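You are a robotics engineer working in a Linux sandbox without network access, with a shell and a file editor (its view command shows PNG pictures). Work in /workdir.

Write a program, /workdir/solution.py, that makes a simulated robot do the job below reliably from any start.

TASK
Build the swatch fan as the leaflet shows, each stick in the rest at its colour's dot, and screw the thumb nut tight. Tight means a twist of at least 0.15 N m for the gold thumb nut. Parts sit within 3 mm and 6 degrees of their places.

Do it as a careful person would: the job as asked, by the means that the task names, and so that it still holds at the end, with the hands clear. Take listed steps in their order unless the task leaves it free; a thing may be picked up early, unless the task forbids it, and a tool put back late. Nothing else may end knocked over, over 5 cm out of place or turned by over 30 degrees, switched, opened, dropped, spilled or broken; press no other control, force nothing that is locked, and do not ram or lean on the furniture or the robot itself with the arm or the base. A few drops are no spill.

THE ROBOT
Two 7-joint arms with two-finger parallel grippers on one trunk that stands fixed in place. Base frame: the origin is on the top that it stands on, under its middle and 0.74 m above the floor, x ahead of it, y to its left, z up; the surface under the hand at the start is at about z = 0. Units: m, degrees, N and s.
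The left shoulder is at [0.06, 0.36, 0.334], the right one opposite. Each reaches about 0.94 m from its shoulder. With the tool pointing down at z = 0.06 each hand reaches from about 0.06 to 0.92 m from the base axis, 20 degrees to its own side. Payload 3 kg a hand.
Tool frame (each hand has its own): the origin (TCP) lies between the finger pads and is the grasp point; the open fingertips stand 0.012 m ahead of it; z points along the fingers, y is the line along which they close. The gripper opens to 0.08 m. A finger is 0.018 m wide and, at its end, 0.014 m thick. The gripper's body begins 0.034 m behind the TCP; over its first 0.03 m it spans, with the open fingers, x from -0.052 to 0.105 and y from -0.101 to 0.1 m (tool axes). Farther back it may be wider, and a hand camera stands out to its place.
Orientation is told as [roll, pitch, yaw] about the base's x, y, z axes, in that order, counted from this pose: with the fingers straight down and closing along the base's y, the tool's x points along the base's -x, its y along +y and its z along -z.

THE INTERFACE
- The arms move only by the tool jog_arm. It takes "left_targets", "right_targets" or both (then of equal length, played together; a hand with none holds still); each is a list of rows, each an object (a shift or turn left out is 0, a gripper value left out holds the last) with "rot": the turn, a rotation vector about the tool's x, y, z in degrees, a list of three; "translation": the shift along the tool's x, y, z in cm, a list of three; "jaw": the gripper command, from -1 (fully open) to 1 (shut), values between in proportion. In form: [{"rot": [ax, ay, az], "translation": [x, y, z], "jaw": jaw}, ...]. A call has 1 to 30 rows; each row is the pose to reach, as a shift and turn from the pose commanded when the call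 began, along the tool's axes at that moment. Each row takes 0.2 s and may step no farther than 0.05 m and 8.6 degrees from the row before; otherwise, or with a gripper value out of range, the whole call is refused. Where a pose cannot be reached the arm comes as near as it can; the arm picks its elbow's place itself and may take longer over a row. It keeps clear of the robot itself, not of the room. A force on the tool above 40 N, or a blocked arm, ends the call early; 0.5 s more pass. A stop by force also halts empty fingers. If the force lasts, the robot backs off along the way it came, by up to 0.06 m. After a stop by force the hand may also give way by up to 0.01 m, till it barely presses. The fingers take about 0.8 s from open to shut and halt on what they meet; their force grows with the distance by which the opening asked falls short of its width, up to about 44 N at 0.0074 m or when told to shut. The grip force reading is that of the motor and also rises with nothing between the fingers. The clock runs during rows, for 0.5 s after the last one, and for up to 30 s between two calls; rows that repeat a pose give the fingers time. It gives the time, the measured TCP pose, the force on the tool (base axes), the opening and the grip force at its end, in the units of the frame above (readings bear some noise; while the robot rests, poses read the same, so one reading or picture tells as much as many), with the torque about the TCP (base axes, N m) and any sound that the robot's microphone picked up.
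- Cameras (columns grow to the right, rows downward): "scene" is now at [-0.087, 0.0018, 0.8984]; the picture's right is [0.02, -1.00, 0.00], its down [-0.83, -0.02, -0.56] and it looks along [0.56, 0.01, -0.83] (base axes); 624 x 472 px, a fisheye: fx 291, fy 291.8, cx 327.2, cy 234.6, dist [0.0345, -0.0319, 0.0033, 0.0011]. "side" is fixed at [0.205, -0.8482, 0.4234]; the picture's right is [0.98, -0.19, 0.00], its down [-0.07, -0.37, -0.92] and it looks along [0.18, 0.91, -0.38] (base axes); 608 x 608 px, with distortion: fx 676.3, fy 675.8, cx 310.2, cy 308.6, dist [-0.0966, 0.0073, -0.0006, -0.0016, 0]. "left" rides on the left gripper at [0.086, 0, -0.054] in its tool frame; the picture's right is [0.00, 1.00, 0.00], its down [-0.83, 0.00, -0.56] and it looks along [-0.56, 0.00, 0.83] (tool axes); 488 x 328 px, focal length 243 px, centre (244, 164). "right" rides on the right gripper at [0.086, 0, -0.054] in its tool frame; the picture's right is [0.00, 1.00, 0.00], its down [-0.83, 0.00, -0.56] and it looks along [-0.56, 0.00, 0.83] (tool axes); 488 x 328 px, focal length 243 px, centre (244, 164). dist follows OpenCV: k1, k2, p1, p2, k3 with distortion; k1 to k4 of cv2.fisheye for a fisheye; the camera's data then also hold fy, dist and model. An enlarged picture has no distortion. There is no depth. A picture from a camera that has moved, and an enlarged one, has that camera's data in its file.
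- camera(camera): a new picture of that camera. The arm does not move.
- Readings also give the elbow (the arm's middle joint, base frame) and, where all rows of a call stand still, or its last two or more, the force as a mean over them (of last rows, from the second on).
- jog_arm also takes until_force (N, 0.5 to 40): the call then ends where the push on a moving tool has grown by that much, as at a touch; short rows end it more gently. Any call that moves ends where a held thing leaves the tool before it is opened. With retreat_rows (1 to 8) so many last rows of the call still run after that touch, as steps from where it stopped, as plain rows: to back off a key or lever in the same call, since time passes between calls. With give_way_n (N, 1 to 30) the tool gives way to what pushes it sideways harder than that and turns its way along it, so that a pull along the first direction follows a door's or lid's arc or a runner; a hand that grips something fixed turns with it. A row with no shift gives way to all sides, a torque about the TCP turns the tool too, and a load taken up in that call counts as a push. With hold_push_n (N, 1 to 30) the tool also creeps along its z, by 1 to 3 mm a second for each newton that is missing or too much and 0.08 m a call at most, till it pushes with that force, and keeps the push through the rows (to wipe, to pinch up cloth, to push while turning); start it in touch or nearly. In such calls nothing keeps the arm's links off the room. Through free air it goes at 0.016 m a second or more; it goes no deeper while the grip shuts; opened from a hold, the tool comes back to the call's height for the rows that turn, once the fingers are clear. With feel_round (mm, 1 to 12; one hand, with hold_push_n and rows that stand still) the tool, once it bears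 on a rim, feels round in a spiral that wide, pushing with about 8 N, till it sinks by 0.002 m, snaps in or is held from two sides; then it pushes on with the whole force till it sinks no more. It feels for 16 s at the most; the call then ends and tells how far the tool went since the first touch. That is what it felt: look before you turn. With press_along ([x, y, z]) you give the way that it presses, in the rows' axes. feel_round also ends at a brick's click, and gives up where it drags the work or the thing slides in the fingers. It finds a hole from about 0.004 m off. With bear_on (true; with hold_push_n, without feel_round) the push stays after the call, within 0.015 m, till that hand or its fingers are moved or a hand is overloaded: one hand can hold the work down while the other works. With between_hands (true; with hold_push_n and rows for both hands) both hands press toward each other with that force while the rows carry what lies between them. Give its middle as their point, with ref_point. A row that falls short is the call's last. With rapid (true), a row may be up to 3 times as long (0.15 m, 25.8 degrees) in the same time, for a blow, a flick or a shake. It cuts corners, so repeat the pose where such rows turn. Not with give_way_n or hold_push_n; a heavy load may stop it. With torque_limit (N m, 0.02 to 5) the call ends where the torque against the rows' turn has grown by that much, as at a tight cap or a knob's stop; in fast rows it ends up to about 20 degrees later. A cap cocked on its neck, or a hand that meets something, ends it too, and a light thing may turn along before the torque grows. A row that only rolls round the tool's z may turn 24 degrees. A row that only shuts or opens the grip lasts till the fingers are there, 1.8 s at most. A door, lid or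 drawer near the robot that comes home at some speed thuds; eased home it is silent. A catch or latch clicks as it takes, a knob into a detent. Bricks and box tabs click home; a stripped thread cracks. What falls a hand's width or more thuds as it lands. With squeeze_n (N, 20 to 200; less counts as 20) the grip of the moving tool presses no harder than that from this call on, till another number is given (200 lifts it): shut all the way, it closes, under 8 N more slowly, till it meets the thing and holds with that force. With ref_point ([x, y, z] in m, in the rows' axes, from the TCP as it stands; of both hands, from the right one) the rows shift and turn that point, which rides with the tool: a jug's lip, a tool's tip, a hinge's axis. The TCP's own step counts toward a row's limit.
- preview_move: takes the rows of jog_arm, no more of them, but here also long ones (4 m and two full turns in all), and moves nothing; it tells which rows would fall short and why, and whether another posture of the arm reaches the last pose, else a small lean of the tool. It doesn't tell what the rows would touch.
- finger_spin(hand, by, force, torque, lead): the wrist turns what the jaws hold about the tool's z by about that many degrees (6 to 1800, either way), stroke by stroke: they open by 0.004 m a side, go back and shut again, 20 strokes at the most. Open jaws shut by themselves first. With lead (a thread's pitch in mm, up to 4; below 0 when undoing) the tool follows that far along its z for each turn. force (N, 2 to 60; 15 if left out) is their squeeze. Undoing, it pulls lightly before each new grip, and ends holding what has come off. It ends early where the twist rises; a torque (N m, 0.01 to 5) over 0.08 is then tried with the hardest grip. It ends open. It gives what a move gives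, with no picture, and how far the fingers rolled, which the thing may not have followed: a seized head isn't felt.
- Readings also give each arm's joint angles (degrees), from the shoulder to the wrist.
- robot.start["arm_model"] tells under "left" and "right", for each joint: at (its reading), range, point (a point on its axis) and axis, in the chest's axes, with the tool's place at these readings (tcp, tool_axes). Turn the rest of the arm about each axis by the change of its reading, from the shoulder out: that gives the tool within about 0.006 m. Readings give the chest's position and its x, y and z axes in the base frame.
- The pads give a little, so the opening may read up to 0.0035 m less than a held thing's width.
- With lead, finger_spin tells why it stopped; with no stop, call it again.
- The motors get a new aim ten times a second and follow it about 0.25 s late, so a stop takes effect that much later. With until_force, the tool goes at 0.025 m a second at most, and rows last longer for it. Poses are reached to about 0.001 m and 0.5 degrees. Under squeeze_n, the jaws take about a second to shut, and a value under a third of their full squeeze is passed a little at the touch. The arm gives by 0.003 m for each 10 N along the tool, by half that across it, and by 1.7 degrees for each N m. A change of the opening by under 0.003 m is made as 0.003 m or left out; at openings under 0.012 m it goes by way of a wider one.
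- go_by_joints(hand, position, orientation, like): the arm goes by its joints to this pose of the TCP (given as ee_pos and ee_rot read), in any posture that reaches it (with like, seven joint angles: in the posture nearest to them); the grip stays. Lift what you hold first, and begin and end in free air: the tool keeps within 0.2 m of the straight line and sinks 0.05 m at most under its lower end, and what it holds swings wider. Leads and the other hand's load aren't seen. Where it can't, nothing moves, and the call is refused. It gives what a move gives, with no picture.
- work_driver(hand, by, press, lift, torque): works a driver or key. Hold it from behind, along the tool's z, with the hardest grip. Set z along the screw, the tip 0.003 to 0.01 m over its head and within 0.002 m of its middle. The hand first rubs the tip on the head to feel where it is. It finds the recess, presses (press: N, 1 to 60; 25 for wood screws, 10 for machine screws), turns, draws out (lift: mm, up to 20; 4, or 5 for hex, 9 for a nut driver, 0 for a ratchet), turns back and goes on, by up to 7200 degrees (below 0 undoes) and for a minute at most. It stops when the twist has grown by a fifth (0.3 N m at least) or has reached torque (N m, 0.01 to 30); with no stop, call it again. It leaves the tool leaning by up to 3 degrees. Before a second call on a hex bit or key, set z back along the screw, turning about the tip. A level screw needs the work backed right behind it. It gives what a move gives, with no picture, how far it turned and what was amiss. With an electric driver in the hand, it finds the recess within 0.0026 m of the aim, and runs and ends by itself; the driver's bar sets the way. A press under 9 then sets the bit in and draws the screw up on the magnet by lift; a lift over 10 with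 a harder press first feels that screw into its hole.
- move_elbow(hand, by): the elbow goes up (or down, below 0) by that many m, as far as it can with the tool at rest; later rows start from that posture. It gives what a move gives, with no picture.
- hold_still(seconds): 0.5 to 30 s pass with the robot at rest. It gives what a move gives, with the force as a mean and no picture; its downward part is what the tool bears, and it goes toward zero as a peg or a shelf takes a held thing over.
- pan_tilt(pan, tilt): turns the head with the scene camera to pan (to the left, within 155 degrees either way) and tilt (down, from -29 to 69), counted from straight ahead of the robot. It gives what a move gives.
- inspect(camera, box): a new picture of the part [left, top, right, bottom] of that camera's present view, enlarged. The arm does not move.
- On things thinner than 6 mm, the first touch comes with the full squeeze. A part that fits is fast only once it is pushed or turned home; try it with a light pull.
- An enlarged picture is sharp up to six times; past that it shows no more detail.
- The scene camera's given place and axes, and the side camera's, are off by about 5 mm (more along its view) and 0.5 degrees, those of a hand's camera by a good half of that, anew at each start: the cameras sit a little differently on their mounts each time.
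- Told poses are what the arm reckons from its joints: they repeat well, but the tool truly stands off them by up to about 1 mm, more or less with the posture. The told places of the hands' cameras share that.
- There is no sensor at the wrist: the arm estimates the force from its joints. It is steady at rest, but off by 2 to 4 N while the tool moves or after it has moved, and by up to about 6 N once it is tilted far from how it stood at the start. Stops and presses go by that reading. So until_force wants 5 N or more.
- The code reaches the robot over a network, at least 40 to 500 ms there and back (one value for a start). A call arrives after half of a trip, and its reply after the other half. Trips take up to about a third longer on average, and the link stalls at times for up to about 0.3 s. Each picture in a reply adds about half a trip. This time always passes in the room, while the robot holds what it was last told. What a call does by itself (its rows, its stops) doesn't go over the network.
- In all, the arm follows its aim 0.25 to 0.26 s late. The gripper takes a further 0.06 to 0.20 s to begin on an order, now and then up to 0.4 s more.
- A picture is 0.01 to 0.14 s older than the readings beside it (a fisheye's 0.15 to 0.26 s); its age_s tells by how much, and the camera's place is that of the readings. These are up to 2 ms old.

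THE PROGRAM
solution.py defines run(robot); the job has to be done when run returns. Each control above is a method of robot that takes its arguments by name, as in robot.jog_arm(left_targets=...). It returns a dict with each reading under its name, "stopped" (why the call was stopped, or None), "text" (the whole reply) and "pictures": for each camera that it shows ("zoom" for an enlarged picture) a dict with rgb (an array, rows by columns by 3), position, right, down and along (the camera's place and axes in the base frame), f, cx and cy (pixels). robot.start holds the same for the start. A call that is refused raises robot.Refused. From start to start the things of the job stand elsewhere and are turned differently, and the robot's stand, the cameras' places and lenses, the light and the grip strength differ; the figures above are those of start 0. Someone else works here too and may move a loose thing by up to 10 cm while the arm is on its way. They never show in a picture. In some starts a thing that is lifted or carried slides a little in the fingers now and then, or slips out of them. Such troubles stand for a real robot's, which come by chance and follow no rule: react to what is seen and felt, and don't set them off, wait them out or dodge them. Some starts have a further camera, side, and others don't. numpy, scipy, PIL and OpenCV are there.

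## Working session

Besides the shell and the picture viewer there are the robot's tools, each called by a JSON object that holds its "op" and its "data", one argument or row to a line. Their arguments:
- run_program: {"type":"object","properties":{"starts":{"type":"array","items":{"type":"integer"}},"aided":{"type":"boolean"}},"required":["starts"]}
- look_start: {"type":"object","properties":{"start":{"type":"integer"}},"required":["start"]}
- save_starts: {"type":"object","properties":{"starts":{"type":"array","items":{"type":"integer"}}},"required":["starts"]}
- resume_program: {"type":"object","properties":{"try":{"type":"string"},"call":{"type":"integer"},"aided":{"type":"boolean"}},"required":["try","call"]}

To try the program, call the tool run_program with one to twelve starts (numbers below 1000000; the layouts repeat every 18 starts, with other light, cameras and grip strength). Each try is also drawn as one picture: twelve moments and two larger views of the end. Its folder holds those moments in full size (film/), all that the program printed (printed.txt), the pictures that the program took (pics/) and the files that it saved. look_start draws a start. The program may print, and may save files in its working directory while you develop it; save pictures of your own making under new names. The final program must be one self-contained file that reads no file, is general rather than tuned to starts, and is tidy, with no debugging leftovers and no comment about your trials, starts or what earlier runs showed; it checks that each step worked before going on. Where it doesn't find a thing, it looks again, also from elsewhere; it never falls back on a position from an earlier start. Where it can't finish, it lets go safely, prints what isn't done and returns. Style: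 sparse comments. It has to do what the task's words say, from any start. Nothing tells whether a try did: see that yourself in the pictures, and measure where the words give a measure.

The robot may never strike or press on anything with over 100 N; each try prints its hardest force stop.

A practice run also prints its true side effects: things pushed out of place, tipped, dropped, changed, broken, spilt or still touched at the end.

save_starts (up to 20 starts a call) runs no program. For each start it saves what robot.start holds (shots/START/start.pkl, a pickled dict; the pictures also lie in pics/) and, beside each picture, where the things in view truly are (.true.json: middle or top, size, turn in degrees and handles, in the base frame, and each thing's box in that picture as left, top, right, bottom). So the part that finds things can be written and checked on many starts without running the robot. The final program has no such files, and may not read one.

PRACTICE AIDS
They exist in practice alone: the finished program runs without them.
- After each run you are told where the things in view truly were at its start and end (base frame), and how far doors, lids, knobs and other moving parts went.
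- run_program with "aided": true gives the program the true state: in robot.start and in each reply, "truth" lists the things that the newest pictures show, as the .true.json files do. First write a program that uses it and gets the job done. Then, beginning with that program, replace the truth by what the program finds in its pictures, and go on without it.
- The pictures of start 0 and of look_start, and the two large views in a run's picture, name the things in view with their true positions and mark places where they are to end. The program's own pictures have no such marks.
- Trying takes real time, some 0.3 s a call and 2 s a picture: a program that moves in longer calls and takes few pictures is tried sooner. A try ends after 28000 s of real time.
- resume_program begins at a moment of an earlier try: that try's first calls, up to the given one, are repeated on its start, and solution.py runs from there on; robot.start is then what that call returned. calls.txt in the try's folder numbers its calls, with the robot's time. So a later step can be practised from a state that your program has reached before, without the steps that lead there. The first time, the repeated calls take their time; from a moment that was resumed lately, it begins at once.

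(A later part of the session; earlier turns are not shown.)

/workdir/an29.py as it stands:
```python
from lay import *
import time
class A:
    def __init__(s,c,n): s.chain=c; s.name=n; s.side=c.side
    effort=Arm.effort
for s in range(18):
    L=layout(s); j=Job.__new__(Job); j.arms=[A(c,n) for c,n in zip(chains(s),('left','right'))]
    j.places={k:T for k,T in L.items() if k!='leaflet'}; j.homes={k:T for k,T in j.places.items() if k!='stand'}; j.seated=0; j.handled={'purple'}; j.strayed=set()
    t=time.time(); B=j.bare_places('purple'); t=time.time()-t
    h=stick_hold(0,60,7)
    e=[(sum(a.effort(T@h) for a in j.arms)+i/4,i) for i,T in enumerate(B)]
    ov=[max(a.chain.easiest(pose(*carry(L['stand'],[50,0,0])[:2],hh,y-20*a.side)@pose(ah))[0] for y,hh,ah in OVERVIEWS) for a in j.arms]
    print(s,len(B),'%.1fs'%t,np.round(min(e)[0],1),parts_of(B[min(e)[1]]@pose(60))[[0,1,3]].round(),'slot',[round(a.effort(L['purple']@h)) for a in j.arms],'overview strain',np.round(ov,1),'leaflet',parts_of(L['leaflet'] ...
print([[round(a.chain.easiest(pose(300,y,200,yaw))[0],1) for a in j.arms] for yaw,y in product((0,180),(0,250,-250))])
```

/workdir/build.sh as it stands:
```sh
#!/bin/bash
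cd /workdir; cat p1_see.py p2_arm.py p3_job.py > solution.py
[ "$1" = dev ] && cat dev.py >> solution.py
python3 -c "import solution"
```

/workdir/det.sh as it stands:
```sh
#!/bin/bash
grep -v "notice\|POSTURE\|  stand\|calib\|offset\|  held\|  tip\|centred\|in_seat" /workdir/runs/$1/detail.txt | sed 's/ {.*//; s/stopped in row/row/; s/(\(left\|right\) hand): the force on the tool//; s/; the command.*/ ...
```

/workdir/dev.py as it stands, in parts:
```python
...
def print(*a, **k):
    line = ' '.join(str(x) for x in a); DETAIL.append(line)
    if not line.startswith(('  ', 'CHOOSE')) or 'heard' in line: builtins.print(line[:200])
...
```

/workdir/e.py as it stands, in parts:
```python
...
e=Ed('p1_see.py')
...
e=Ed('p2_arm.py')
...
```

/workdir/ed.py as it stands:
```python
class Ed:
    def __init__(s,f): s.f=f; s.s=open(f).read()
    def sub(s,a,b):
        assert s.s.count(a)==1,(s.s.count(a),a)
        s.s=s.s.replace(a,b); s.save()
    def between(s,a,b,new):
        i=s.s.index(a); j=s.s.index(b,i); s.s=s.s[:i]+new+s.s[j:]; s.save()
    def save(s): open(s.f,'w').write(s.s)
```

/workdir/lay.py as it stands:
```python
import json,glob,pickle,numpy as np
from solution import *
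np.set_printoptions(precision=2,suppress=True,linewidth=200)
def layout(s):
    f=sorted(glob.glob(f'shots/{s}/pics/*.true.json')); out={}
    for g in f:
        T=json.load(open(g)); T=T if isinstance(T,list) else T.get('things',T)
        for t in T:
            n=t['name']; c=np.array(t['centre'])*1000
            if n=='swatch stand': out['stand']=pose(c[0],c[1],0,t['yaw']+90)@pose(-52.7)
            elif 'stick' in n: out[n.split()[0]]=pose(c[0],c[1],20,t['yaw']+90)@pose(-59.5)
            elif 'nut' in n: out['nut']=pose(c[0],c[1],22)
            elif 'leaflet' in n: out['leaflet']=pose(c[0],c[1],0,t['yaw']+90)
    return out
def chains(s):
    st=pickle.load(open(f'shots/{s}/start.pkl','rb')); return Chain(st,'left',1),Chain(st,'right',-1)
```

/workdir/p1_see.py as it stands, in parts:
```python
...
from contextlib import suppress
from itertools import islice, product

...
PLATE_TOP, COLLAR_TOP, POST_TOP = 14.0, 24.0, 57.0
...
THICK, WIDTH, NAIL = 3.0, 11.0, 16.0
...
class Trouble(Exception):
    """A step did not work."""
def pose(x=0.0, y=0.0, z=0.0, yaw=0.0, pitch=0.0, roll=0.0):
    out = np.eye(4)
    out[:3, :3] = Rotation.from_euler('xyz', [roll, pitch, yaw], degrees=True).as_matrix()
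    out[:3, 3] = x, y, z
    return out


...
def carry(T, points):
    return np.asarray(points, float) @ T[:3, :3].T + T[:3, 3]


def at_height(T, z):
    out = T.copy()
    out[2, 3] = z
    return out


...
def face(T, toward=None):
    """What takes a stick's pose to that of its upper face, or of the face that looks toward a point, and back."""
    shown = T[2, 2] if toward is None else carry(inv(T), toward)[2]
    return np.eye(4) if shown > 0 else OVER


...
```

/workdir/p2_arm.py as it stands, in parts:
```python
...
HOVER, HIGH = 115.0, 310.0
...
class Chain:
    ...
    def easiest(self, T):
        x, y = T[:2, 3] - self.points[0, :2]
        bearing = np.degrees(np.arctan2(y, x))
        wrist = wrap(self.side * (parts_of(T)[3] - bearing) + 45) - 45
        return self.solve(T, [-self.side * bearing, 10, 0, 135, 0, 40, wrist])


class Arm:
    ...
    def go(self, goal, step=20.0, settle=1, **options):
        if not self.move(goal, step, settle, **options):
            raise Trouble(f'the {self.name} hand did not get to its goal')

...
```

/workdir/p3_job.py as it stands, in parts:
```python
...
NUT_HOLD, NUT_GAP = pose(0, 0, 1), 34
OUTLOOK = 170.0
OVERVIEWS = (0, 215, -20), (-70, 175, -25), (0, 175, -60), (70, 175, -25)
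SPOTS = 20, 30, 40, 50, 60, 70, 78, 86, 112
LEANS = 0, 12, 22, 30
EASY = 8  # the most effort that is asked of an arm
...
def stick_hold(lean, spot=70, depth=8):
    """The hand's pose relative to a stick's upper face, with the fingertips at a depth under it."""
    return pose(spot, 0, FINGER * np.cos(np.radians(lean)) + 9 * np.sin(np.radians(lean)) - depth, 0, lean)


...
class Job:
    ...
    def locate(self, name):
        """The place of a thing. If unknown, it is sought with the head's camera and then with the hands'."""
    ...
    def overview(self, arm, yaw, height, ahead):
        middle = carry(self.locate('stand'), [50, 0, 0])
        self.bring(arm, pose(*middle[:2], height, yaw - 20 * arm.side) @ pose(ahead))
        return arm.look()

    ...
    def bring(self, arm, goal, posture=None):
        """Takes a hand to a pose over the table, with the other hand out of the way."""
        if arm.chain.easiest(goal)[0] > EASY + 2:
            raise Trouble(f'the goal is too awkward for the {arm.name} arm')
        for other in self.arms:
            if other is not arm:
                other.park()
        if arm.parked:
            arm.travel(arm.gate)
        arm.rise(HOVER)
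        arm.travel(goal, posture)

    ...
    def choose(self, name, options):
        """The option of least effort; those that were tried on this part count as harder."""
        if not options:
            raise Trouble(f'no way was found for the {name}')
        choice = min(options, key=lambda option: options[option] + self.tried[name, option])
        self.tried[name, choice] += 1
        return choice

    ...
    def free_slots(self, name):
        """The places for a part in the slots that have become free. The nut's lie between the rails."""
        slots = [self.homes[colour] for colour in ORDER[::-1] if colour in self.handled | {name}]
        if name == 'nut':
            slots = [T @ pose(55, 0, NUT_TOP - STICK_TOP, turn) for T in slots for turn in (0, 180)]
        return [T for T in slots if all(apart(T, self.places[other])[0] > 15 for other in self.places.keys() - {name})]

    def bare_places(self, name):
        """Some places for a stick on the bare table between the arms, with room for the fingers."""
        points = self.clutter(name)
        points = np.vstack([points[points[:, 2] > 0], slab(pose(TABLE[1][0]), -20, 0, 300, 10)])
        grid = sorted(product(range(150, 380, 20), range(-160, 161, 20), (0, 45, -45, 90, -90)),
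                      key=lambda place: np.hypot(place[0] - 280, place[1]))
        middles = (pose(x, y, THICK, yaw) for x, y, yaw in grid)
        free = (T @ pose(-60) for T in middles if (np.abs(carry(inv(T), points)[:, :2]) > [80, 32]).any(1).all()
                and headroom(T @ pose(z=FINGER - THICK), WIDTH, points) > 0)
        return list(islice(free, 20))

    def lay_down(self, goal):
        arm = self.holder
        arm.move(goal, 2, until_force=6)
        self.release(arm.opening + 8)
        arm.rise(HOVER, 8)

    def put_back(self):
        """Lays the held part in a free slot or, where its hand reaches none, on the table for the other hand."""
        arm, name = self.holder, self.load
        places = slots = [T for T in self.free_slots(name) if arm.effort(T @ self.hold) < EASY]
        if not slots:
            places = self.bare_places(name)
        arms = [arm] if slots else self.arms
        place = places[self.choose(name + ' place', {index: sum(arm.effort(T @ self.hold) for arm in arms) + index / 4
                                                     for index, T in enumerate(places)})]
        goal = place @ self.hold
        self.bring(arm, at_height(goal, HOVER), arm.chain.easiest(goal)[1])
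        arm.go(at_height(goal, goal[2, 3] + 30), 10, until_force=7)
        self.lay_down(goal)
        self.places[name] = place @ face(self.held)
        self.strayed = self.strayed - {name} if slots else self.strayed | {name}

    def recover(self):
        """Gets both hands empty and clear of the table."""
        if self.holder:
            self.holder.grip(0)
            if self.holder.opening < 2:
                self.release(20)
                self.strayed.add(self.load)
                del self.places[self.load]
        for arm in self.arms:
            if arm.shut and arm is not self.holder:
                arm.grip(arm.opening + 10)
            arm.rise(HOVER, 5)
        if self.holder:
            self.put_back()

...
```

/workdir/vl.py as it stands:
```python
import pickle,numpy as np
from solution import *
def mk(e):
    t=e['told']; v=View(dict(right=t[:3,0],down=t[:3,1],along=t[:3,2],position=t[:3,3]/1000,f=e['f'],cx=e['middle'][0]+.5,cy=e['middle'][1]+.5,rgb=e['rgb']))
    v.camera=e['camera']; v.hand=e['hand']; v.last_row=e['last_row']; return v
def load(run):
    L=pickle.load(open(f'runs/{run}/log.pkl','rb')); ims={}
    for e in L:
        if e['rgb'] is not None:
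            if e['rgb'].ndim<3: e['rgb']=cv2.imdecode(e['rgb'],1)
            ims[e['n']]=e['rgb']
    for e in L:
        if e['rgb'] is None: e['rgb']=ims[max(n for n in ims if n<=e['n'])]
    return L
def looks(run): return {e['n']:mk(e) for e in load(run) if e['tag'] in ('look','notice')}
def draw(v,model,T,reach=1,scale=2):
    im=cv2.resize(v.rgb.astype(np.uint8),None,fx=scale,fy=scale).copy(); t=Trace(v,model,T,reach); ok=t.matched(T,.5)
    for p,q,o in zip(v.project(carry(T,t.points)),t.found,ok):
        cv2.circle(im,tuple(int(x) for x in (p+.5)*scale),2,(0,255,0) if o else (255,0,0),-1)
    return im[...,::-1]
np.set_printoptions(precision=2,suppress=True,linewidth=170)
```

```bash
cd /workdir; cat > an26.py <<'EOF'
from lay import *
c=chains(4)[0]
for yaw,lean in ((0,0),(-90,0),(0,30)):
    print(yaw,lean)
    for x in range(400,99,-50):
        print(x,' '.join('%5.0f/%3.0f/%3.0f'%((lambda e:(min(e[0],999),e[1][2],e[1][3]))(c.easiest(pose(x,y,115,yaw,lean)))) for y in range(400,49,-35)))
EOF
python3 an26.py; sed -i 's/    print(s,len(B)/    if not B: print(s,"none"); continue\n    print(s,len(B)/' an29.py; python3 an29.py
```

```text
0 0
400     2/ -0/167     2/  0/167     2/  0/167     2/ -0/166     1/ -0/164     0/ -0/162     0/ -0/160     0/ -0/157     0/ -0/153     0/  0/150     0/ -0/145
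350    13/-40/174    14/-45/174    13/-42/174    11/-24/174     9/ -1/173     6/ -1/170     3/  0/168     1/ -0/164     0/ -0/161     0/ -0/156     0/ -0/152
300   162/-82/174   201/-82/174   190/-81/174   137/-78/174    72/-73/174    27/-63/174    12/-36/174     7/ -1/171     2/ -0/167     0/ -0/163     0/  0/158
250   949/-92/174   999/-92/174   999/-91/174   844/-89/174   551/-87/174   269/-83/174    83/-77/174    18/-60/174     9/ -0/173     3/  0/168     0/  0/163
200   999/-94/174    86/-127/174   166/-116/174   999/-94/174   999/-92/174   958/-91/174   415/-87/174   104/-81/174    17/-63/174     8/ -1/172     2/ -0/167
150   325/-145/174   676/-130/174   999/-116/174   999/-164/174   999/-159/174   999/-92/174   964/-92/174   328/-89/174    59/-79/174    14/-46/174     5/ -1/170
100   999/-144/174   999/-138/174   999/-112/174   999/-164/174   999/-156/174   999/-93/174   999/-91/174   738/-81/174   205/-73/174    30/-61/174     7/  1/172
-90 0
400     2/ -0/167     2/ -0/167     2/ -0/167     2/  0/166     1/  0/164     0/  0/162     0/ -0/160     0/ -0/157     0/ -0/153     0/ -0/150     0/ -0/145
350    13/-40/174    14/-45/174    13/-42/174    11/-24/174     9/ -1/173     6/  0/170     3/  0/168     1/  0/164     0/ -0/161     0/ -0/156     0/ -0/152
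300   162/-81/174   200/-82/174   190/-81/174   137/-78/174    72/-73/174    27/-63/174    12/-36/174     7/ -1/171     2/ -0/167     0/ -0/163     0/ -0/158
250   949/-92/174   999/-92/174   999/-92/174   844/-89/174   551/-87/174   268/-83/174    83/-77/174    18/-60/174     9/ -1/173     3/ -0/168     0/  0/163
200    41/-132/174    45/-137/174    43/-134/174   999/-99/174   999/-92/174   958/-91/174   413/-87/174   102/-81/174    17/-63/174     8/ -2/172     2/ -1/167
150   264/-152/174   377/-151/174   328/-150/174   195/-142/174    88/-133/174   999/-93/174   953/-91/174   313/-89/174    45/-80/174    14/-47/174     5/ -1/170
100   999/-144/174   999/-140/174   999/-139/174   825/-122/174   457/-118/174   999/-100/174   999/-92/174   526/-91/174    84/-88/174    16/-73/173     7/ -1/172
0 30
400     0/ -0/146     0/ -0/146     0/  0/146     0/  0/145     0/  1/144     0/  1/142     0/  1/140     0/  1/138     0/  2/134     0/  2/131     0/  2/127
350     0/ -1/155     0/ -0/155     0/  0/155     0/  0/154     0/  0/153     0/  0/151     0/  1/149     0/  1/146     0/  1/143     0/  2/139     0/  2/135
300     1/ -0/164     1/ -0/164     1/  0/164     0/  0/163     0/ -0/162     0/ -0/160     0/  0/157     0/  0/154     0/  1/151     0/  1/147     0/  2/142
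250     8/ -4/173     9/ -1/173     9/  4/173     7/  6/172     5/  5/170     3/  4/168     1/  1/165     0/ -0/162     0/ -0/158     0/  0/154     0/  1/149
200   135/-81/174   177/-88/174    44/ 91/174    28/ 84/174    18/ 77/173    13/ 42/174     8/ 13/172     4/  6/168     1/  1/164     0/ -1/160     0/  0/155
150   511/-96/174   626/-98/174   446/ 96/174   304/ 94/174   154/ 93/174    47/ 89/174    19/ 76/174    11/ 23/174     5/  9/169     1/  1/165     1/ -1/159
100   999/-96/174   999/-99/174   999/ 97/174   999/ 94/174   917/ 92/174   491/ 91/174   167/ 89/174    22/ 85/174    11/ 21/173     5/  7/169     1/  0/163
0 20 1.0s 5.7 [170.  40. -90.] slot [4, 0] overview strain [9.9 2.7] leaflet [ 537. -158.    7.]
1 20 0.9s 4.3 [190. -60.   0.] slot [109, 0] overview strain [10.3  9.7] leaflet [565.  79.   1.]
2 none
3 20 0.7s 5.6 [170.  40. -90.] slot [10, 0] overview strain [6.1 2.3] leaflet [ 562. -161.    4.]
4 20 0.6s 5.5 [190.  40. -90.] slot [27, 0] overview strain [4.5 1.5] leaflet [573. -32.   1.]
5 20 0.7s 6.3 [170. -40. -90.] slot [22, 0] overview strain [8.5 3.6] leaflet [546.  28.  -3.]
6 20 0.2s 4.6 [310.  40. -90.] slot [22, 0] overview strain [7.  6.7] leaflet [527.   3.  -1.]
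7 20 0.6s 6.1 [170. -40. -90.] slot [28, 0] overview strain [12.   5.4] leaflet [598. 115.   7.]
8 20 0.7s 5.9 [170. -40.  90.] slot [95, 0] overview strain [1.7 4.8] leaflet [580. 119.  13.]
9 18 0.9s 4.0 [ 310. -140.    0.] slot [43, 0] overview strain [4.1 8.9] leaflet [565.  33.   7.]
10 none
11 17 1.0s 8.9 [150.  60. -90.] slot [17, 0] overview strain [7.5 2.3] leaflet [573. -60.  15.]
12 19 1.0s 8.4 [150.  60. -90.] slot [12, 0] overview strain [6.5 7.5] leaflet [569. 123.   7.]
13 20 0.7s 5.2 [190.  40. -90.] slot [11, 0] overview strain [6.2 2.9] leaflet [ 594. -104.   -8.]
14 7 1.0s 8.9 [150.  60. -90.] slot [179, 0] overview strain [13.3  2.8] leaflet [540. -98.  10.]
15 2 1.0s 13.2 [150.  80. -90.] slot [22, 0] overview strain [6.  6.6] leaflet [548.   3.   5.]
16 20 1.0s 21.8 [210. 140.  90.] slot [5, 0] overview strain [14.2  6.9] leaflet [ 550. -121.    1.]
17 3 1.0s 0.6 [330. -80.  45.] slot [15, 0] overview strain [5.6 6.8] leaflet [580.  63.   9.]
[[np.float64(0.0), np.float64(0.0)], [np.float64(13.9), np.float64(0.0)], [np.float64(0.0), np.float64(73.2)], [np.float64(0.0), np.float64(0.0)], [np.float64(16.4), np.float64(0.0)], [np.float64(0.0), np.float64(73.2)]]
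```

```bash
cd /workdir; cat > e.py <<'EOF'
from ed import Ed
e=Ed('p3_job.py')
e.between('    def bare_places(self, name):','    def lay_down(','')
e.between('    def put_back(self):','    def recover(self):','''    def put_back(self):
        """Lays the held part in a free slot or, where its hand reaches none, on the stand for the other hand."""
        arm, name = self.holder, self.load
        slots = [T for T in self.free_slots(name) if arm.effort(T @ self.hold) < EASY]
        places = slots or [self.locate('stand') @ pose(-21, 132 * side, PLATE_TOP + THICK, -90 * side) for side in (1, -1)]
        efforts = {index: sum(each.effort(T @ self.hold) for each in ([arm] if slots else self.arms)) + index / 4
                   for index, T in enumerate(places)}
        place = places[self.choose(name + ' place', efforts)]
        goal = place @ self.hold
        self.bring(arm, at_height(goal, HOVER), arm.chain.easiest(goal)[1])
        arm.go(at_height(goal, goal[2, 3] + 30), 10, until_force=7)
        self.lay_down(goal)
        self.places[name] = place @ face(self.held)
        self.strayed = self.strayed - {name} if slots else self.strayed | {name}

''')
e.sub('''        if arm.chain.easiest(goal)[0] > EASY + 2:
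            raise Trouble(f'the goal is too awkward for the {arm.name} arm')
''','''        if arm.chain.easiest(goal)[1][3] > arm.chain.high[3] - 1.5:
            raise Trouble(f'the goal is too near the {arm.name} shoulder')
''')
Ed('p1_see.py').sub('from itertools import islice, product','from itertools import product')
EOF
python3 e.py && ./build.sh && cat > an29.py <<'EOF'
from lay import *
import time
class A:
    def __init__(s,c,n): s.chain=c; s.name=n; s.side=c.side
    effort=Arm.effort
for s in range(18):
    L=layout(s); arms=[A(c,n) for c,n in zip(chains(s),('left','right'))]
    h=stick_hold(0,50,7)
    e=[[round(a.effort(L['stand']@pose(-21,132*side,17,-90*side)@h),1) for a in arms] for side in (1,-1)]
    ov=[max(a.chain.easiest(pose(*carry(L['stand'],[50,0,0])[:2],hh,y-20*a.side)@pose(ah))[1][3] for y,hh,ah in OVERVIEWS) for a in arms]
    print(s,np.array(e).tolist(),'slot',[round(arms[0].effort(L['purple']@stick_hold(l,50,7))) for l in LEANS],'overview q4',np.round(ov,1),flush=True)
EOF
python3 an29.py
```

```text
0 [[0.6, 3.3], [1.8, 13.6]] slot [6, 0, 0, 0] overview q4 [152.3 164.8]
1 [[24.2, 24.2], [0.0, 0.0]] slot [177, 22, 4, 0] overview q4 [171.6 149.4]
2 [[0.0, 0.0], [2.9, 0.0]] slot [21, 6, 1, 0] overview q4 [154.9 170.1]
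3 [[0.0, 5.7], [0.8, 11.2]] slot [12, 3, 0, 0] overview q4 [150.4 163.4]
4 [[0.0, 6.1], [0.9, 9.4]] slot [29, 9, 2, 0] overview q4 [147.5 162.7]
5 [[57.8, 0.7], [9.7, 0.0]] slot [23, 7, 1, 0] overview q4 [172.6 137.4]
6 [[15.4, 1.2], [4.5, 16.8]] slot [22, 155, 13, 5] overview q4 [164.8 165.5]
7 [[9.2, 4.2], [7.8, 5.5]] slot [21, 13, 3, 0] overview q4 [170.9 142.8]
8 [[15.0, 2.2], [4.1, 0.0]] slot [153, 20, 4, 0] overview q4 [166.3 146.4]
9 [[483.5, 484.2], [0.0, 0.0]] slot [67, 9, 2, 0] overview q4 [169.  157.3]
10 [[0.0, 8.7], [0.0, 0.0]] slot [22, 112, 11, 4] overview q4 [165.3 161. ]
11 [[0.2, 5.5], [0.8, 16.0]] slot [28, 7, 1, 0] overview q4 [151.5 166. ]
12 [[4.8, 4.2], [0.7, 5.2]] slot [16, 4, 0, 0] overview q4 [159.3 158.4]
13 [[0.2, 3.7], [2.0, 7.0]] slot [13, 4, 0, 0] overview q4 [151.5 160.6]
14 [[1.1, 1.4], [2.4, 16.9]] slot [262, 68, 8, 3] overview q4 [152.8 167.7]
15 [[8.8, 1.3], [2.3, 6.9]] slot [22, 174, 13, 6] overview q4 [161.2 160.2]
16 [[0.0, 0.0], [0.8, 0.0]] slot [7, 1, 0, 0] overview q4 [152.1 171.4]
17 [[3.9, 0.0], [555.5, 551.0]] slot [44, 7, 1, 0] overview q4 [164.6 161.9]
```

```bash
cd /workdir; cat > e.py <<'EOF'
from ed import Ed
e=Ed('p3_job.py')
e.sub("arm.chain.high[3] - 1.5","arm.chain.high[3] - 0.5")
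e.sub('''        self.bring(arm, pose(*middle[:2], height, yaw - 20 * arm.side) @ pose(ahead))
''','''        outlook = pose(*middle[:2], height, yaw - 20 * arm.side) @ pose(ahead)
        reach = outlook[:2, 3] - arm.chain.points[0, :2]
        self.bring(arm, pose(*reach * max(NEAREST / np.linalg.norm(reach) - 1, 0)) @ outlook)
''')
e.sub("OUTLOOK = 170.0\n","OUTLOOK, NEAREST = 170.0, 335.0\n")
EOF
python3 e.py && python3 mkresume.py 035_start4:purple 035_start3:blue 035_start11:teal 035_start11:blue 035_start13:purple
```

```text
035_start4 purple call 35 t 60.9
035_start3 blue call 125 t 213.6
035_start11 teal call 315 t 557.9
035_start11 blue call 134 t 215.9
035_start13 purple call 34 t 59.9
```

{"op": "resume_program", "data": {
  "try": "035_start4",
  "call": 35
}}

```text
start 4: the program ran to its end; ended at 270 s after 117 calls; force stops 0; side effects: none; picture: runs/036_start4/film.png
truly, at the start (base frame, m): swatch stand middle [0.334, -0.05, 0.028], turned -84.0 degrees; purple display stick middle [0.294, 0.216, 0.019], turned -86.0 degrees; blue display stick middle [0.308, -0.295, 0.019], turned -92.0 degrees; teal display stick middle [0.306, -0.337, 0.019], turned -92.0 degrees; green display stick middle [0.288, 0.3, 0.019], turned -86.0 degrees; yellow display stick middle [0.297, 0.174, 0.019], turned -86.0 degrees; orange display stick middle [0.31, -0.253, 0.019], turned -92.0 degrees; red display stick middle [0.291, 0.258, 0.019], turned -86.0 degrees; gold thumb nut middle [0.3, -0.379, 0.015], turned 88.0 degrees; swatch fan leaflet middle [0.573, -0.032, 0.133], turned -89.0 degrees; parts board middle [0.308, -0.316, 0.009], turned -92.0 degrees
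truly, at the end (base frame, m): swatch stand middle [0.334, -0.051, 0.028], turned -84.0 degrees; purple display stick middle [0.291, 0.002, 0.026], turned -9.0 degrees; blue display stick middle [0.308, -0.295, 0.019], turned -92.0 degrees; teal display stick middle [0.306, -0.337, 0.019], turned -92.0 degrees; green display stick middle [0.288, 0.3, 0.019], turned -86.0 degrees; yellow display stick middle [0.297, 0.174, 0.019], turned -86.0 degrees; orange display stick middle [0.31, -0.253, 0.019], turned -92.0 degrees; red display stick middle [0.291, 0.258, 0.019], turned -86.0 degrees; gold thumb nut middle [0.3, -0.379, 0.015], turned 88.0 degrees; parts board middle [0.294, 0.237, 0.009], turned -86.0 degrees; swatch fan leaflet middle [0.573, -0.032, 0.133], turned -89.0 degrees; parts board middle [0.308, -0.316, 0.009], turned -92.0 degrees; purple towel middle [0.368, 0.464, 0.023], its own corners [[0.29, 0.528, 0.003], [0.362, 0.411, 0.002], [0.479, 0.407, 0.003], [0.334, 0.546, 0.011]], 25% lying open
turned over 79
put back 86
RECOVERED
END t None calls 117
```

{"op": "resume_program", "data": {
  "try": "035_start3",
  "call": 125
}}

```text
start 3: the program ran to its end; ended at 481 s after 145 calls; force stops 0; side effects: none; picture: runs/037_start3/film.png
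truly, at the start (base frame, m): swatch stand middle [0.316, -0.042, 0.028], turned -84.0 degrees; purple display stick middle [0.324, 0.211, 0.019], turned -93.0 degrees; blue display stick middle [0.285, -0.303, 0.019], turned -89.0 degrees; teal display stick middle [0.286, -0.345, 0.019], turned -89.0 degrees; green display stick middle [0.328, 0.294, 0.019], turned -93.0 degrees; yellow display stick middle [0.322, 0.169, 0.019], turned -93.0 degrees; orange display stick middle [0.285, -0.261, 0.019], turned -89.0 degrees; red display stick middle [0.326, 0.252, 0.019], turned -93.0 degrees; gold thumb nut middle [0.275, -0.381, 0.015], turned 102.0 degrees; swatch fan leaflet middle [0.562, -0.161, 0.133], turned -86.0 degrees; parts board middle [0.286, -0.324, 0.009], turned -89.0 degrees
truly, at the end (base frame, m): swatch stand middle [0.316, -0.042, 0.028], turned -84.0 degrees; purple display stick middle [0.272, 0.012, 0.026], turned -9.0 degrees; blue display stick middle [0.297, 0.002, 0.029], turned -35.0 degrees; teal display stick middle [0.286, -0.345, 0.019], turned -89.0 degrees; green display stick middle [0.328, 0.294, 0.019], turned -93.0 degrees; yellow display stick middle [0.322, 0.169, 0.019], turned -93.0 degrees; orange display stick middle [0.285, -0.261, 0.019], turned -89.0 degrees; red display stick middle [0.326, 0.252, 0.019], turned -93.0 degrees; gold thumb nut middle [0.275, -0.381, 0.015], turned 102.0 degrees; parts board middle [0.326, 0.231, 0.009], turned -93.0 degrees; swatch fan leaflet middle [0.562, -0.161, 0.133], turned -86.0 degrees; parts board middle [0.286, -0.324, 0.009], turned -89.0 degrees
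dragged 52
dragged 62
put back 80
put back 100
RECOVERED
END t None calls 145
```

{"op": "resume_program", "data": {
  "try": "035_start11",
  "call": 315
}}

```text
start 11: the program ran to its end; ended at 866 s after 181 calls; force stops 0; side effects: none; picture: runs/038_start11/film.png
truly, at the start (base frame, m): swatch stand middle [0.294, -0.046, 0.028], turned -86.0 degrees; purple display stick middle [0.301, 0.213, 0.019], turned -92.0 degrees; blue display stick middle [0.305, -0.283, 0.019], turned -87.0 degrees; teal display stick middle [0.307, -0.325, 0.019], turned -87.0 degrees; green display stick middle [0.304, 0.297, 0.019], turned -92.0 degrees; yellow display stick middle [0.3, 0.171, 0.019], turned -92.0 degrees; orange display stick middle [0.303, -0.241, 0.019], turned -87.0 degrees; red display stick middle [0.303, 0.255, 0.019], turned -92.0 degrees; gold thumb nut middle [0.267, -0.37, 0.015], turned -162.0 degrees; swatch fan leaflet middle [0.573, -0.06, 0.133], turned -75.0 degrees; parts board middle [0.307, -0.304, 0.009], turned -87.0 degrees; parts board middle [0.303, 0.234, 0.009], turned -92.0 degrees
truly, at the end (base frame, m): swatch stand middle [0.294, -0.046, 0.028], turned -86.0 degrees; purple display stick middle [0.252, 0.009, 0.026], turned -11.0 degrees; blue display stick middle [0.275, -0.001, 0.029], turned -36.0 degrees; teal display stick middle [0.293, -0.021, 0.032], turned -62.0 degrees; green display stick middle [0.304, 0.297, 0.019], turned -92.0 degrees; yellow display stick middle [0.3, 0.171, 0.019], turned -92.0 degrees; orange display stick middle [0.303, -0.241, 0.019], turned -87.0 degrees; red display stick middle [0.303, 0.255, 0.019], turned -92.0 degrees; gold thumb nut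 middle [0.267, -0.37, 0.015], turned -162.0 degrees; parts board middle [0.303, 0.234, 0.009], turned -92.0 degrees; swatch fan leaflet middle [0.573, -0.06, 0.133], turned -75.0 degrees; parts board middle [0.307, -0.304, 0.009], turned -87.0 degrees; purple towel middle [0.368, 0.464, 0.023], its own corners [[0.29, 0.528, 0.003], [0.362, 0.411, 0.002], [0.479, 0.407, 0.003], [0.334, 0.546, 0.011]], 25% lying open
put back 56
dragged 86
put back 102
RECOVERED
END t None calls 181
```

{"op": "resume_program", "data": {
  "try": "035_start13",
  "call": 34
}}

```text
start 13: the program ran to its end; ended at 304 s after 127 calls; force stops 0; side effects: none; picture: runs/039_start13/film.png
truly, at the start (base frame, m): swatch stand middle [0.326, -0.03, 0.028], turned -90.0 degrees; purple display stick middle [0.315, 0.205, 0.019], turned -87.0 degrees; blue display stick middle [0.323, -0.288, 0.019], turned -86.0 degrees; teal display stick middle [0.326, -0.33, 0.019], turned -86.0 degrees; green display stick middle [0.311, 0.289, 0.019], turned -87.0 degrees; yellow display stick middle [0.317, 0.163, 0.019], turned -87.0 degrees; orange display stick middle [0.32, -0.246, 0.019], turned -86.0 degrees; red display stick middle [0.313, 0.247, 0.019], turned -87.0 degrees; gold thumb nut middle [0.325, -0.372, 0.015], turned 94.0 degrees; swatch fan leaflet middle [0.594, -0.104, 0.133], turned -98.0 degrees; parts board middle [0.325, -0.309, 0.009], turned -86.0 degrees
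truly, at the end (base frame, m): swatch stand middle [0.326, -0.03, 0.028], turned -90.0 degrees; purple display stick middle [0.288, 0.027, 0.026], turned -15.0 degrees; blue display stick middle [0.323, -0.288, 0.019], turned -86.0 degrees; teal display stick middle [0.326, -0.33, 0.019], turned -86.0 degrees; green display stick middle [0.311, 0.289, 0.019], turned -87.0 degrees; yellow display stick middle [0.317, 0.163, 0.019], turned -87.0 degrees; orange display stick middle [0.32, -0.246, 0.019], turned -86.0 degrees; red display stick middle [0.313, 0.247, 0.019], turned -87.0 degrees; gold thumb nut middle [0.325, -0.372, 0.015], turned 94.0 degrees; parts board middle [0.315, 0.226, 0.009], turned -87.0 degrees; swatch fan leaflet middle [0.594, -0.104, 0.133], turned -98.0 degrees; parts board middle [0.325, -0.309, 0.009], turned -86.0 degrees; purple towel middle [0.368, 0.464, 0.023], its own corners [[0.29, 0.528, 0.003], [0.362, 0.411, 0.002], [0.479, 0.407, 0.003], [0.334, 0.546, 0.011]], 25% lying open
put back 51
trouble: the right hand did not get to its goal
put back 96
RECOVERED
END t None calls 127
```

```bash
cd /workdir; for r in 037_start3 038_start11 039_start13; do echo "=== $r"; ./det.sh $r | grep -v "^  # [0-9]* jog_arm.*[0-9] *$" | cut -c1-200; done
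```

```text
=== 037_start3
CHOOSE blue view right 0
   stick 40 [ 248.22 -120.17   19.01   42.98    1.95   -4.75]
   settled 40 [ 248.33 -120.14   17.     42.9     0.     -0.48] True
CHOOSE blue drag left (0, 0, 270)/(30, 180)
  # 50 jog_arm left 302.8 [0.2474, -0.1202, 0.0295] [0.0, 0.1, -47.0]  F [-0.6, 1.5, 1.6] 0.0 25.5 row 15  changed by as much as was asked
dragged 52
CHOOSE blue view left 0
   stick 55 [ 235.98 -134.43   19.14   42.67    1.64   -0.49]
   settled 55 [ 236.26 -134.18   17.     42.67    0.     -0.4 ] True
CHOOSE blue drag left (0, 0, 270)/(30, 135)
  # 60 jog_arm left 330.1 [0.2358, -0.1346, 0.0289] [0.0, -0.2, -47.2]  F [-0.5, 1.2, 1.6] 0.0 26.1 row 15  changed by as much as was asked
dragged 62
CHOOSE blue view left 180
   stick 64 [ 199.13 -137.67   14.98   39.93    1.86    1.78]
   settled 64 [ 200.43 -136.4    17.     39.99   -0.      0.38] True
CHOOSE blue left 0/40
   settled 68 [ 200.23 -136.9    17.     39.91    0.      0.23] True
   settled 70 [ 199.89 -137.17   17.     39.97    0.      0.23] True
   pinch 73 9.700000000000001 33.1
CHOOSE blue place 0
put back 80
CHOOSE blue view left 0
   stick 84 [229.71  81.88  20.32 -84.14   2.37   0.73]
   settled 84 [229.78  81.47  17.   -84.15   0.     0.46] True
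CHOOSE blue left 0/60
   settled 87 [229.85  81.46  17.   -84.26   0.     0.09] True
   settled 89 [229.73  81.75  17.   -84.26   0.     0.05] True
   pinch 92 9.700000000000001 33.1
CHOOSE blue place 0
put back 100
CHOOSE blue left 12
   stick 107 [ 226.07 -303.73   22.7     0.78    2.46   -0.89]
   stick 109 [ 225.86 -303.86   21.19    0.67    1.14   -0.85]
   stick 111 [ 225.61 -303.85   20.05    0.71    0.44    0.99]
   pinch 113 10.1 32.7
RECOVERED
END t None calls 145
=== 038_start11
CHOOSE teal view right 0
   stick 41 [244.2  -72.58  21.51  19.2   -9.37   2.93]
   settled 41 [244.2  -72.58  21.51  19.2   -9.37   2.93] False
CHOOSE teal right 0/60
   settled 44 [244.49 -72.82  19.36  19.15 -11.2    8.24] False
   settled 46 [244.56 -72.9   19.22  19.22 -11.46  11.88] False
   pinch 49 10.200000000000001 19.9
CHOOSE teal place 0
put back 56
CHOOSE blue view left 0
   stick 80 [ 216.26 -263.13   21.69   -3.28    1.55   -0.88]
   settled 80 [ 216.39 -263.1    20.     -3.31    0.      0.19] True
CHOOSE blue drag left (112, 0, 0)/(30, 315)
  # 84 jog_arm left 710.7 [0.3292, -0.2704, 0.0334] [-0.1, 0.0, -3.3]  F [0.2, 0.8, 2.2] 0.0 15.9 row 15  changed by as much as was asked
dragged 86
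CHOOSE blue view left 0
   stick 88 [ 234.74 -285.15   21.47   -3.36    1.67    0.28]
   settled 88 [ 234.87 -285.15   20.     -3.36    0.      0.03] True
CHOOSE blue left 0/60
   settled 91 [ 235.   -285.41   20.     -3.33   -0.     -0.17] True
   settled 93 [ 234.74 -285.34   20.     -3.32    0.     -0.25] True
   pinch 96 10.6 20.3
CHOOSE blue place 0
put back 102
CHOOSE blue right 30
   stick 115 [ 249.64 -328.12   21.54    3.17    1.87   -0.23]
   stick 117 [ 249.48 -328.11   20.69    3.23    1.24   -0.  ]
   stick 119 [ 249.41 -328.06   20.08    3.23    0.46   -0.29]
   pinch 121 10.6 20.0
CHOOSE teal right 0
   stick 153 [241.65 215.87  21.35  -1.9    1.34  -0.07]
   stick 155 [241.76 215.99  20.42  -1.84   0.58  -0.19]
   stick 157 [241.4  215.68  19.98  -1.85   0.25  -0.03]
   pinch 159 9.9 20.0
RECOVERED
END t None calls 181
=== 039_start13
CHOOSE purple view right 0
   stick 37 [259.35  66.58  22.89  42.65   2.74  -0.03]
   settled 37 [259.35  66.58  22.89  42.65   2.74  -0.03] False
CHOOSE purple right 0/60
   settled 40 [259.28  66.74  21.67  42.61   2.01  -0.03] False
   settled 42 [259.58  66.99  17.16  42.56  -1.5   -0.19] True
   pinch 45 10.0 23.7
CHOOSE purple place 0
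put back 51
CHOOSE purple right 0
   stick 54 [255.41 202.14  23.28   3.11   2.69  -0.27]
   stick 56 [255.36 202.07  21.19   3.2    1.06  -0.16]
   stick 58 [255.19 201.88  20.51   3.2    0.41   0.47]
   pinch 60 10.3 24.0
  # 66 jog_arm right 183.0 [0.2757, 0.0421, 0.075] [-0.1, -0.2, 75.3]  F [-0.5, 0.0, 1.8] 0.0 18.8 row 5 (right hand): the held thing left the tool
trouble: the right hand did not get to its goal
CHOOSE purple view right 0
   stick 81 [260.57 -21.91  29.89  86.1    7.16   0.02]
   settled 81 [260.57 -21.91  29.89  86.1    7.16   0.02] False
CHOOSE purple right 0/50
   settled 84 [260.72 -22.28  32.41  86.1    8.28  -0.64] False
   settled 86 [260.75 -21.52  27.    86.44   4.5   -0.16] True
   pinch 89 10.3 24.0
CHOOSE purple place 0
put back 96
CHOOSE purple right 12
   stick 99 [255.81 202.51  24.07   2.55   3.52   0.23]
   stick 101 [255.36 202.21  21.84   2.78   1.51   0.32]
   stick 103 [255.41 202.36  20.92   2.68   0.75  -0.61]
   pinch 105 10.200000000000001 23.7
RECOVERED
END t None calls 127
```

```bash
cd /workdir; grep -n "TEST DROP\|put back\|turned\|stick:\|in_seat\|CHOOSE" runs/035_start11/detail.txt | sed 's/ {.*//' | cut -c1-140 | head -50; ls runs/038_start11 runs/038_start11/film | head -40; grep -n "stand\|notice" runs/038_start11/detail.txt | cut -c1-220 | head -30
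```

```text
5:CHOOSE purple right 0
17:TEST DROP purple call 35 0.46 [234.  89. 111.  35.]
18:purple stick: let go for the test
30:CHOOSE purple view right 0
33:CHOOSE purple right 0/60
38:put back 81
39:CHOOSE purple right 12
57:   in_seat 114 True [ 0.39 -0.03  0.32  0.39  0.08  0.72]
58:   in_seat 118 True [-0.23  0.21  1.31 -0.25  0.34 -0.57]
59:CHOOSE blue right 30
64:TEST DROP blue call 133 0.92 [252. -70. 109.  50.]
65:blue stick: let go for the test
70:CHOOSE blue view right 0
73:CHOOSE blue drag right (112, 0, 0)/(60, 0)
76:CHOOSE blue view right 0
79:CHOOSE blue right 0/60
88:put back 175
90:CHOOSE blue left 12
92:blue stick: the blue stick does not lie face up on the rails
93:CHOOSE blue view left 0
96:CHOOSE blue drag left (0, 0, 180)/(30, 135)
100:CHOOSE blue view left 0
103:CHOOSE blue left 0/70
107:turned over 241
112:put back 252
116:CHOOSE blue right 22
136:   in_seat 294 True [-0.21 -0.12  0.18 -0.21 -0.36  0.07]
137:   in_seat 298 True [-0.29 -0.74  0.86 -0.32 -0.54 -1.11]
138:CHOOSE teal left 0
143:TEST DROP teal call 319 0.88 [252. -90. 111.  25.]
144:teal stick: let go for the test
149:CHOOSE teal view right 0
152:CHOOSE teal right 0/60
161:teal stick: the right arm did not get to its goal
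170:CHOOSE teal view right 0
191:teal stick: the teal was not found
224:teal stick: the teal was not found
231:put back 549
232:CHOOSE teal left 12
233:teal stick: the teal is not where it was
238:CHOOSE teal right 30
239:teal stick: the teal is not where it was
244:CHOOSE teal left 0
245:teal stick: the teal is not where it was
250:CHOOSE teal right 22
251:teal stick: the teal is not where it was
256:CHOOSE teal left 22
257:teal stick: the teal is not where it was
262:CHOOSE teal left 12
263:teal stick: the teal is not where it was
runs/038_start11:
calls.txt
detail.txt
film
film.png
log.pkl
pics
printed.txt
solution.py

runs/038_start11/film:
00_0s.png
01_35s.png
02_73s.png
03_97s.png
04_143s.png
05_205s.png
06_292s.png
07_405s.png
08_560s.png
09_659s.png
10_771s.png
11_866s.png
1:   notice 7 {'green': [244, 299, -2], 'yellow': [240, 173, -2], 'orange': [244, -244, 3], 'red': [244, 257, -2], 'nut': [267, -370, 0], 'teal': [246, -74, 19], 'purple': [242, -50, 79], 'stand': [241, -50, 3]}
2:   notice 8 {'green': [244, 299, -2], 'yellow': [240, 173, -2], 'orange': [244, -244, 3], 'red': [244, 257, -2], 'nut': [267, -370, 0], 'teal': [246, -74, 19], 'purple': [242, -50, 79], 'stand': [241, -50, 3]}
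3:   notice 9 {'green': [244, 299, -2], 'yellow': [240, 173, -2], 'orange': [244, -244, 3], 'red': [244, 257, -2], 'nut': [267, -370, 0], 'teal': [246, -74, 19], 'purple': [242, -50, 79], 'stand': [241, -50, 3], 'blue': 
4:   notice 10 {'green': [244, 299, -2], 'yellow': [240, 173, -2], 'orange': [244, -244, 3], 'red': [244, 257, -2], 'nut': [267, -370, 0], 'teal': [246, -74, 19], 'purple': [242, -50, 79], 'stand': [241, -50, 3], 'blue':
5:   stand 14 [239.8  -49.58  -2.13   3.46]
6:   stand 16 [239.99 -48.64  -1.74   3.36]
7:   stand 18 [239.86 -49.47  -2.33   3.41]
9:   stand 22 [239.93 -49.69  -2.1    3.51]
12:   stand 31 [241.24 -48.98   3.77   3.56]
13:   stand 34 [241.04 -48.34   3.19   3.5 ]
14:   stand 37 [241.04 -49.13   3.39   3.57]
15:   stand 39 [241.95 -48.71   3.33   3.55]
37:   stand 59 [241.36 -48.59   0.14   3.57]
38:   stand 62 [241.38 -48.38   0.2    3.56]
39:   stand 65 [241.27 -48.45   0.24   3.6 ]
40:   stand 67 [241.6  -49.05   0.42   3.61]
41:   notice 72 {'green': [244, 299, -2], 'yellow': [240, 173, -2], 'orange': [244, -244, 3], 'red': [244, 257, -2], 'nut': [267, -370, 0], 'teal': [242, 215, -2], 'purple': [242, -50, 79], 'stand': [242, -49, 4]}
42:   notice 73 {'green': [244, 299, -2], 'yellow': [240, 173, -2], 'orange': [244, -244, 3], 'red': [244, 257, -2], 'nut': [267, -370, 0], 'teal': [242, 215, -2], 'purple': [242, -50, 79], 'stand': [242, -49, 4]}
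43:   notice 74 {'green': [244, 299, -2], 'yellow': [240, 173, -2], 'orange': [244, -244, 3], 'red': [244, 257, -2], 'nut': [267, -370, 0], 'teal': [242, 215, -2], 'purple': [242, -50, 79], 'stand': [242, -49, 4], 'blue'
44:   notice 75 {'green': [244, 299, -2], 'yellow': [240, 173, -2], 'orange': [244, -244, 3], 'red': [244, 257, -2], 'nut': [267, -370, 0], 'teal': [242, 215, -2], 'purple': [242, -50, 79], 'stand': [242, -49, 4], 'blue'
74:   stand 106 [239.92 -49.7   -0.12   3.4 ]
89:   stand 126 [241.28 -48.69   0.03   3.51]
92:   stand 128 [241.22 -48.85  -0.08   3.45]
130:   stand 164 [241.25 -48.8   -0.13   3.58]
133:   stand 166 [240.94 -48.97  -0.27   3.57]
```

View /workdir/runs/038_start11/film.png

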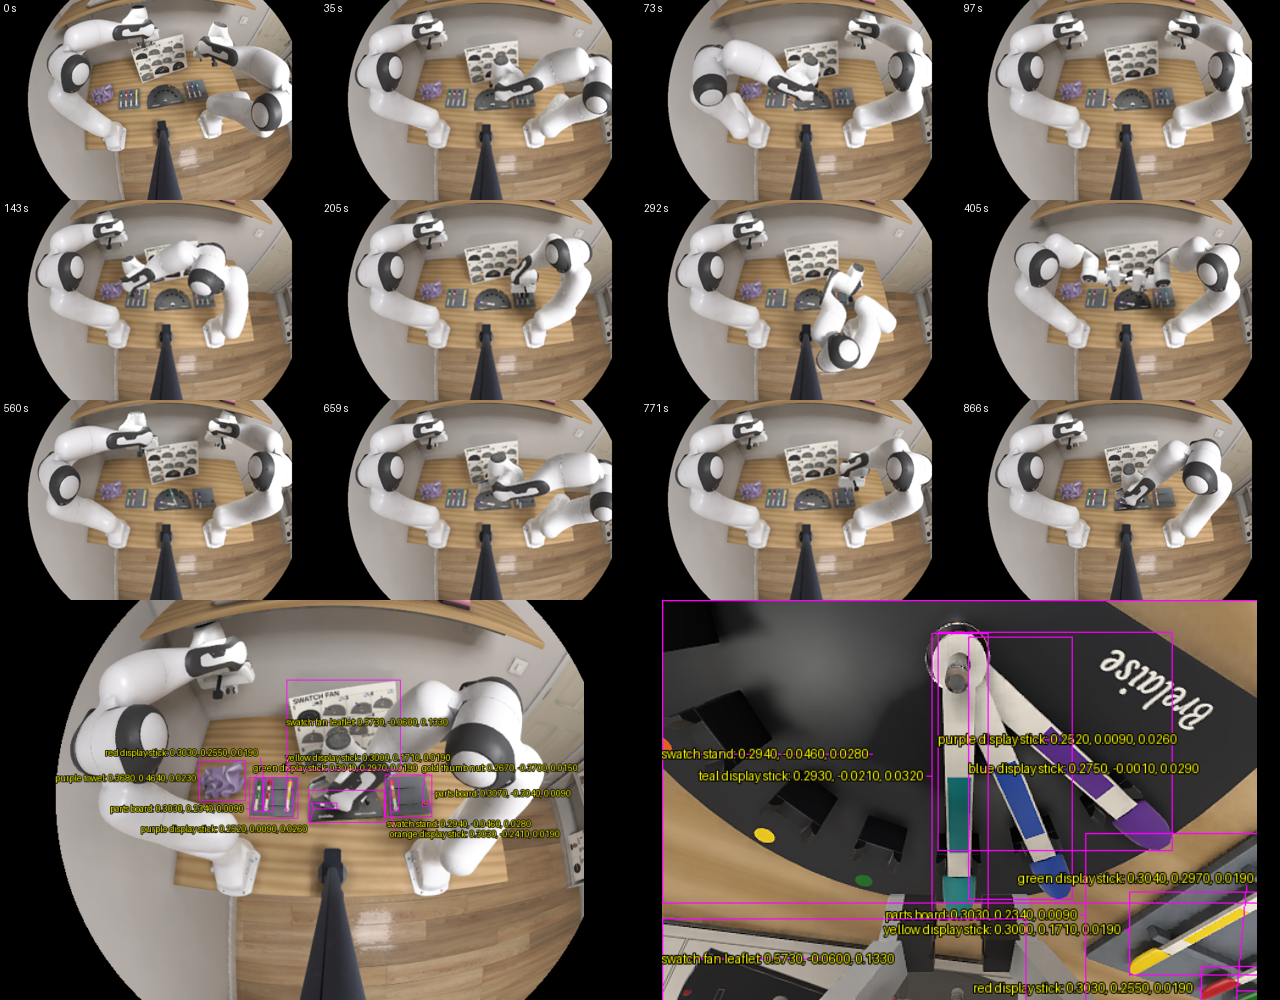

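```bash
cd /workdir; sed -n 136,150p runs/035_start11/detail.txt | cut -c1-330; python3 - <<'EOF'
from vl import *
L=looks('035_start11'); ns=[n for n in L if 296<=n<=335]; print(ns)
ims=[cv2.resize(L[n].rgb.astype(np.uint8),(488,328))[...,::-1].copy() for n in ns[:9]]
for n,i in zip(ns,ims): cv2.putText(i,str(n),(5,25),0,0.8,(0,255,255),2)
while len(ims)%3: ims.append(ims[0]*0)
cv2.imwrite('a.png',np.vstack([np.hstack(ims[i:i+3]) for i in range(0,len(ims),3)]))
EOF
```

```text
   in_seat 294 True [-0.21 -0.12  0.18 -0.21 -0.36  0.07]
   in_seat 298 True [-0.29 -0.74  0.86 -0.32 -0.54 -1.11]
CHOOSE teal left 0 {'l0': 0.0, 'l12': 0.8, 'l22': 1.5, 'l30': 2.0, 'r12': 8.9, 'r22': 2.1, 'r30': 0.8}
   stick 309 [ 246.57 -327.98   21.24    2.5     1.21    0.32]
   stick 311 [ 246.54 -327.95   20.11    2.48    0.57   -0.43]
   stick 313 [ 246.69 -328.15   19.84    2.5     0.21    0.23]
   pinch 315 10.200000000000001 20.2
TEST DROP teal call 319 0.88 [252. -90. 111.  25.]
teal stick: let go for the test
   notice 327 {'yellow': [245, 173, -2], 'stand': [241, -49, 3], 'red': [245, 256, -2], 'green': [246, 299, -2], 'orange': [243, 213, 87], 'nut': [268, -371, 0], 'purple': [242, -50, 78], 'blue': [242, -50, 53], 'teal': [250, -80, 23]}
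   notice 328 {'yellow': [245, 173, -2], 'stand': [241, -49, 3], 'red': [245, 256, -2], 'green': [246, 299, -2], 'orange': [243, 213, 87], 'nut': [268, -371, 0], 'purple': [242, -50, 78], 'blue': [242, -50, 53], 'teal': [250, -80, 23]}
   notice 329 {'yellow': [245, 173, -2], 'stand': [241, -49, 3], 'red': [245, 256, -2], 'green': [246, 299, -2], 'orange': [243, 213, 87], 'nut': [268, -371, 0], 'purple': [242, -50, 78], 'blue': [242, -50, 53], 'teal': [250, -80, 23]}
   notice 330 {'yellow': [245, 173, -2], 'stand': [241, -49, 3], 'red': [245, 256, -2], 'green': [246, 299, -2], 'orange': [243, 213, 87], 'nut': [268, -371, 0], 'purple': [242, -50, 78], 'blue': [242, -50, 53], 'teal': [250, -80, 23]}
CHOOSE teal view right 0 {'l0': 0.0, 'l180': 2.0, 'r0': 0.0, 'r180': 2.0}
   stick 334 [247.69 -78.54  21.7   23.07  -9.81   0.96]
[298, 309, 311, 313, 327, 328, 329, 330, 334]
```

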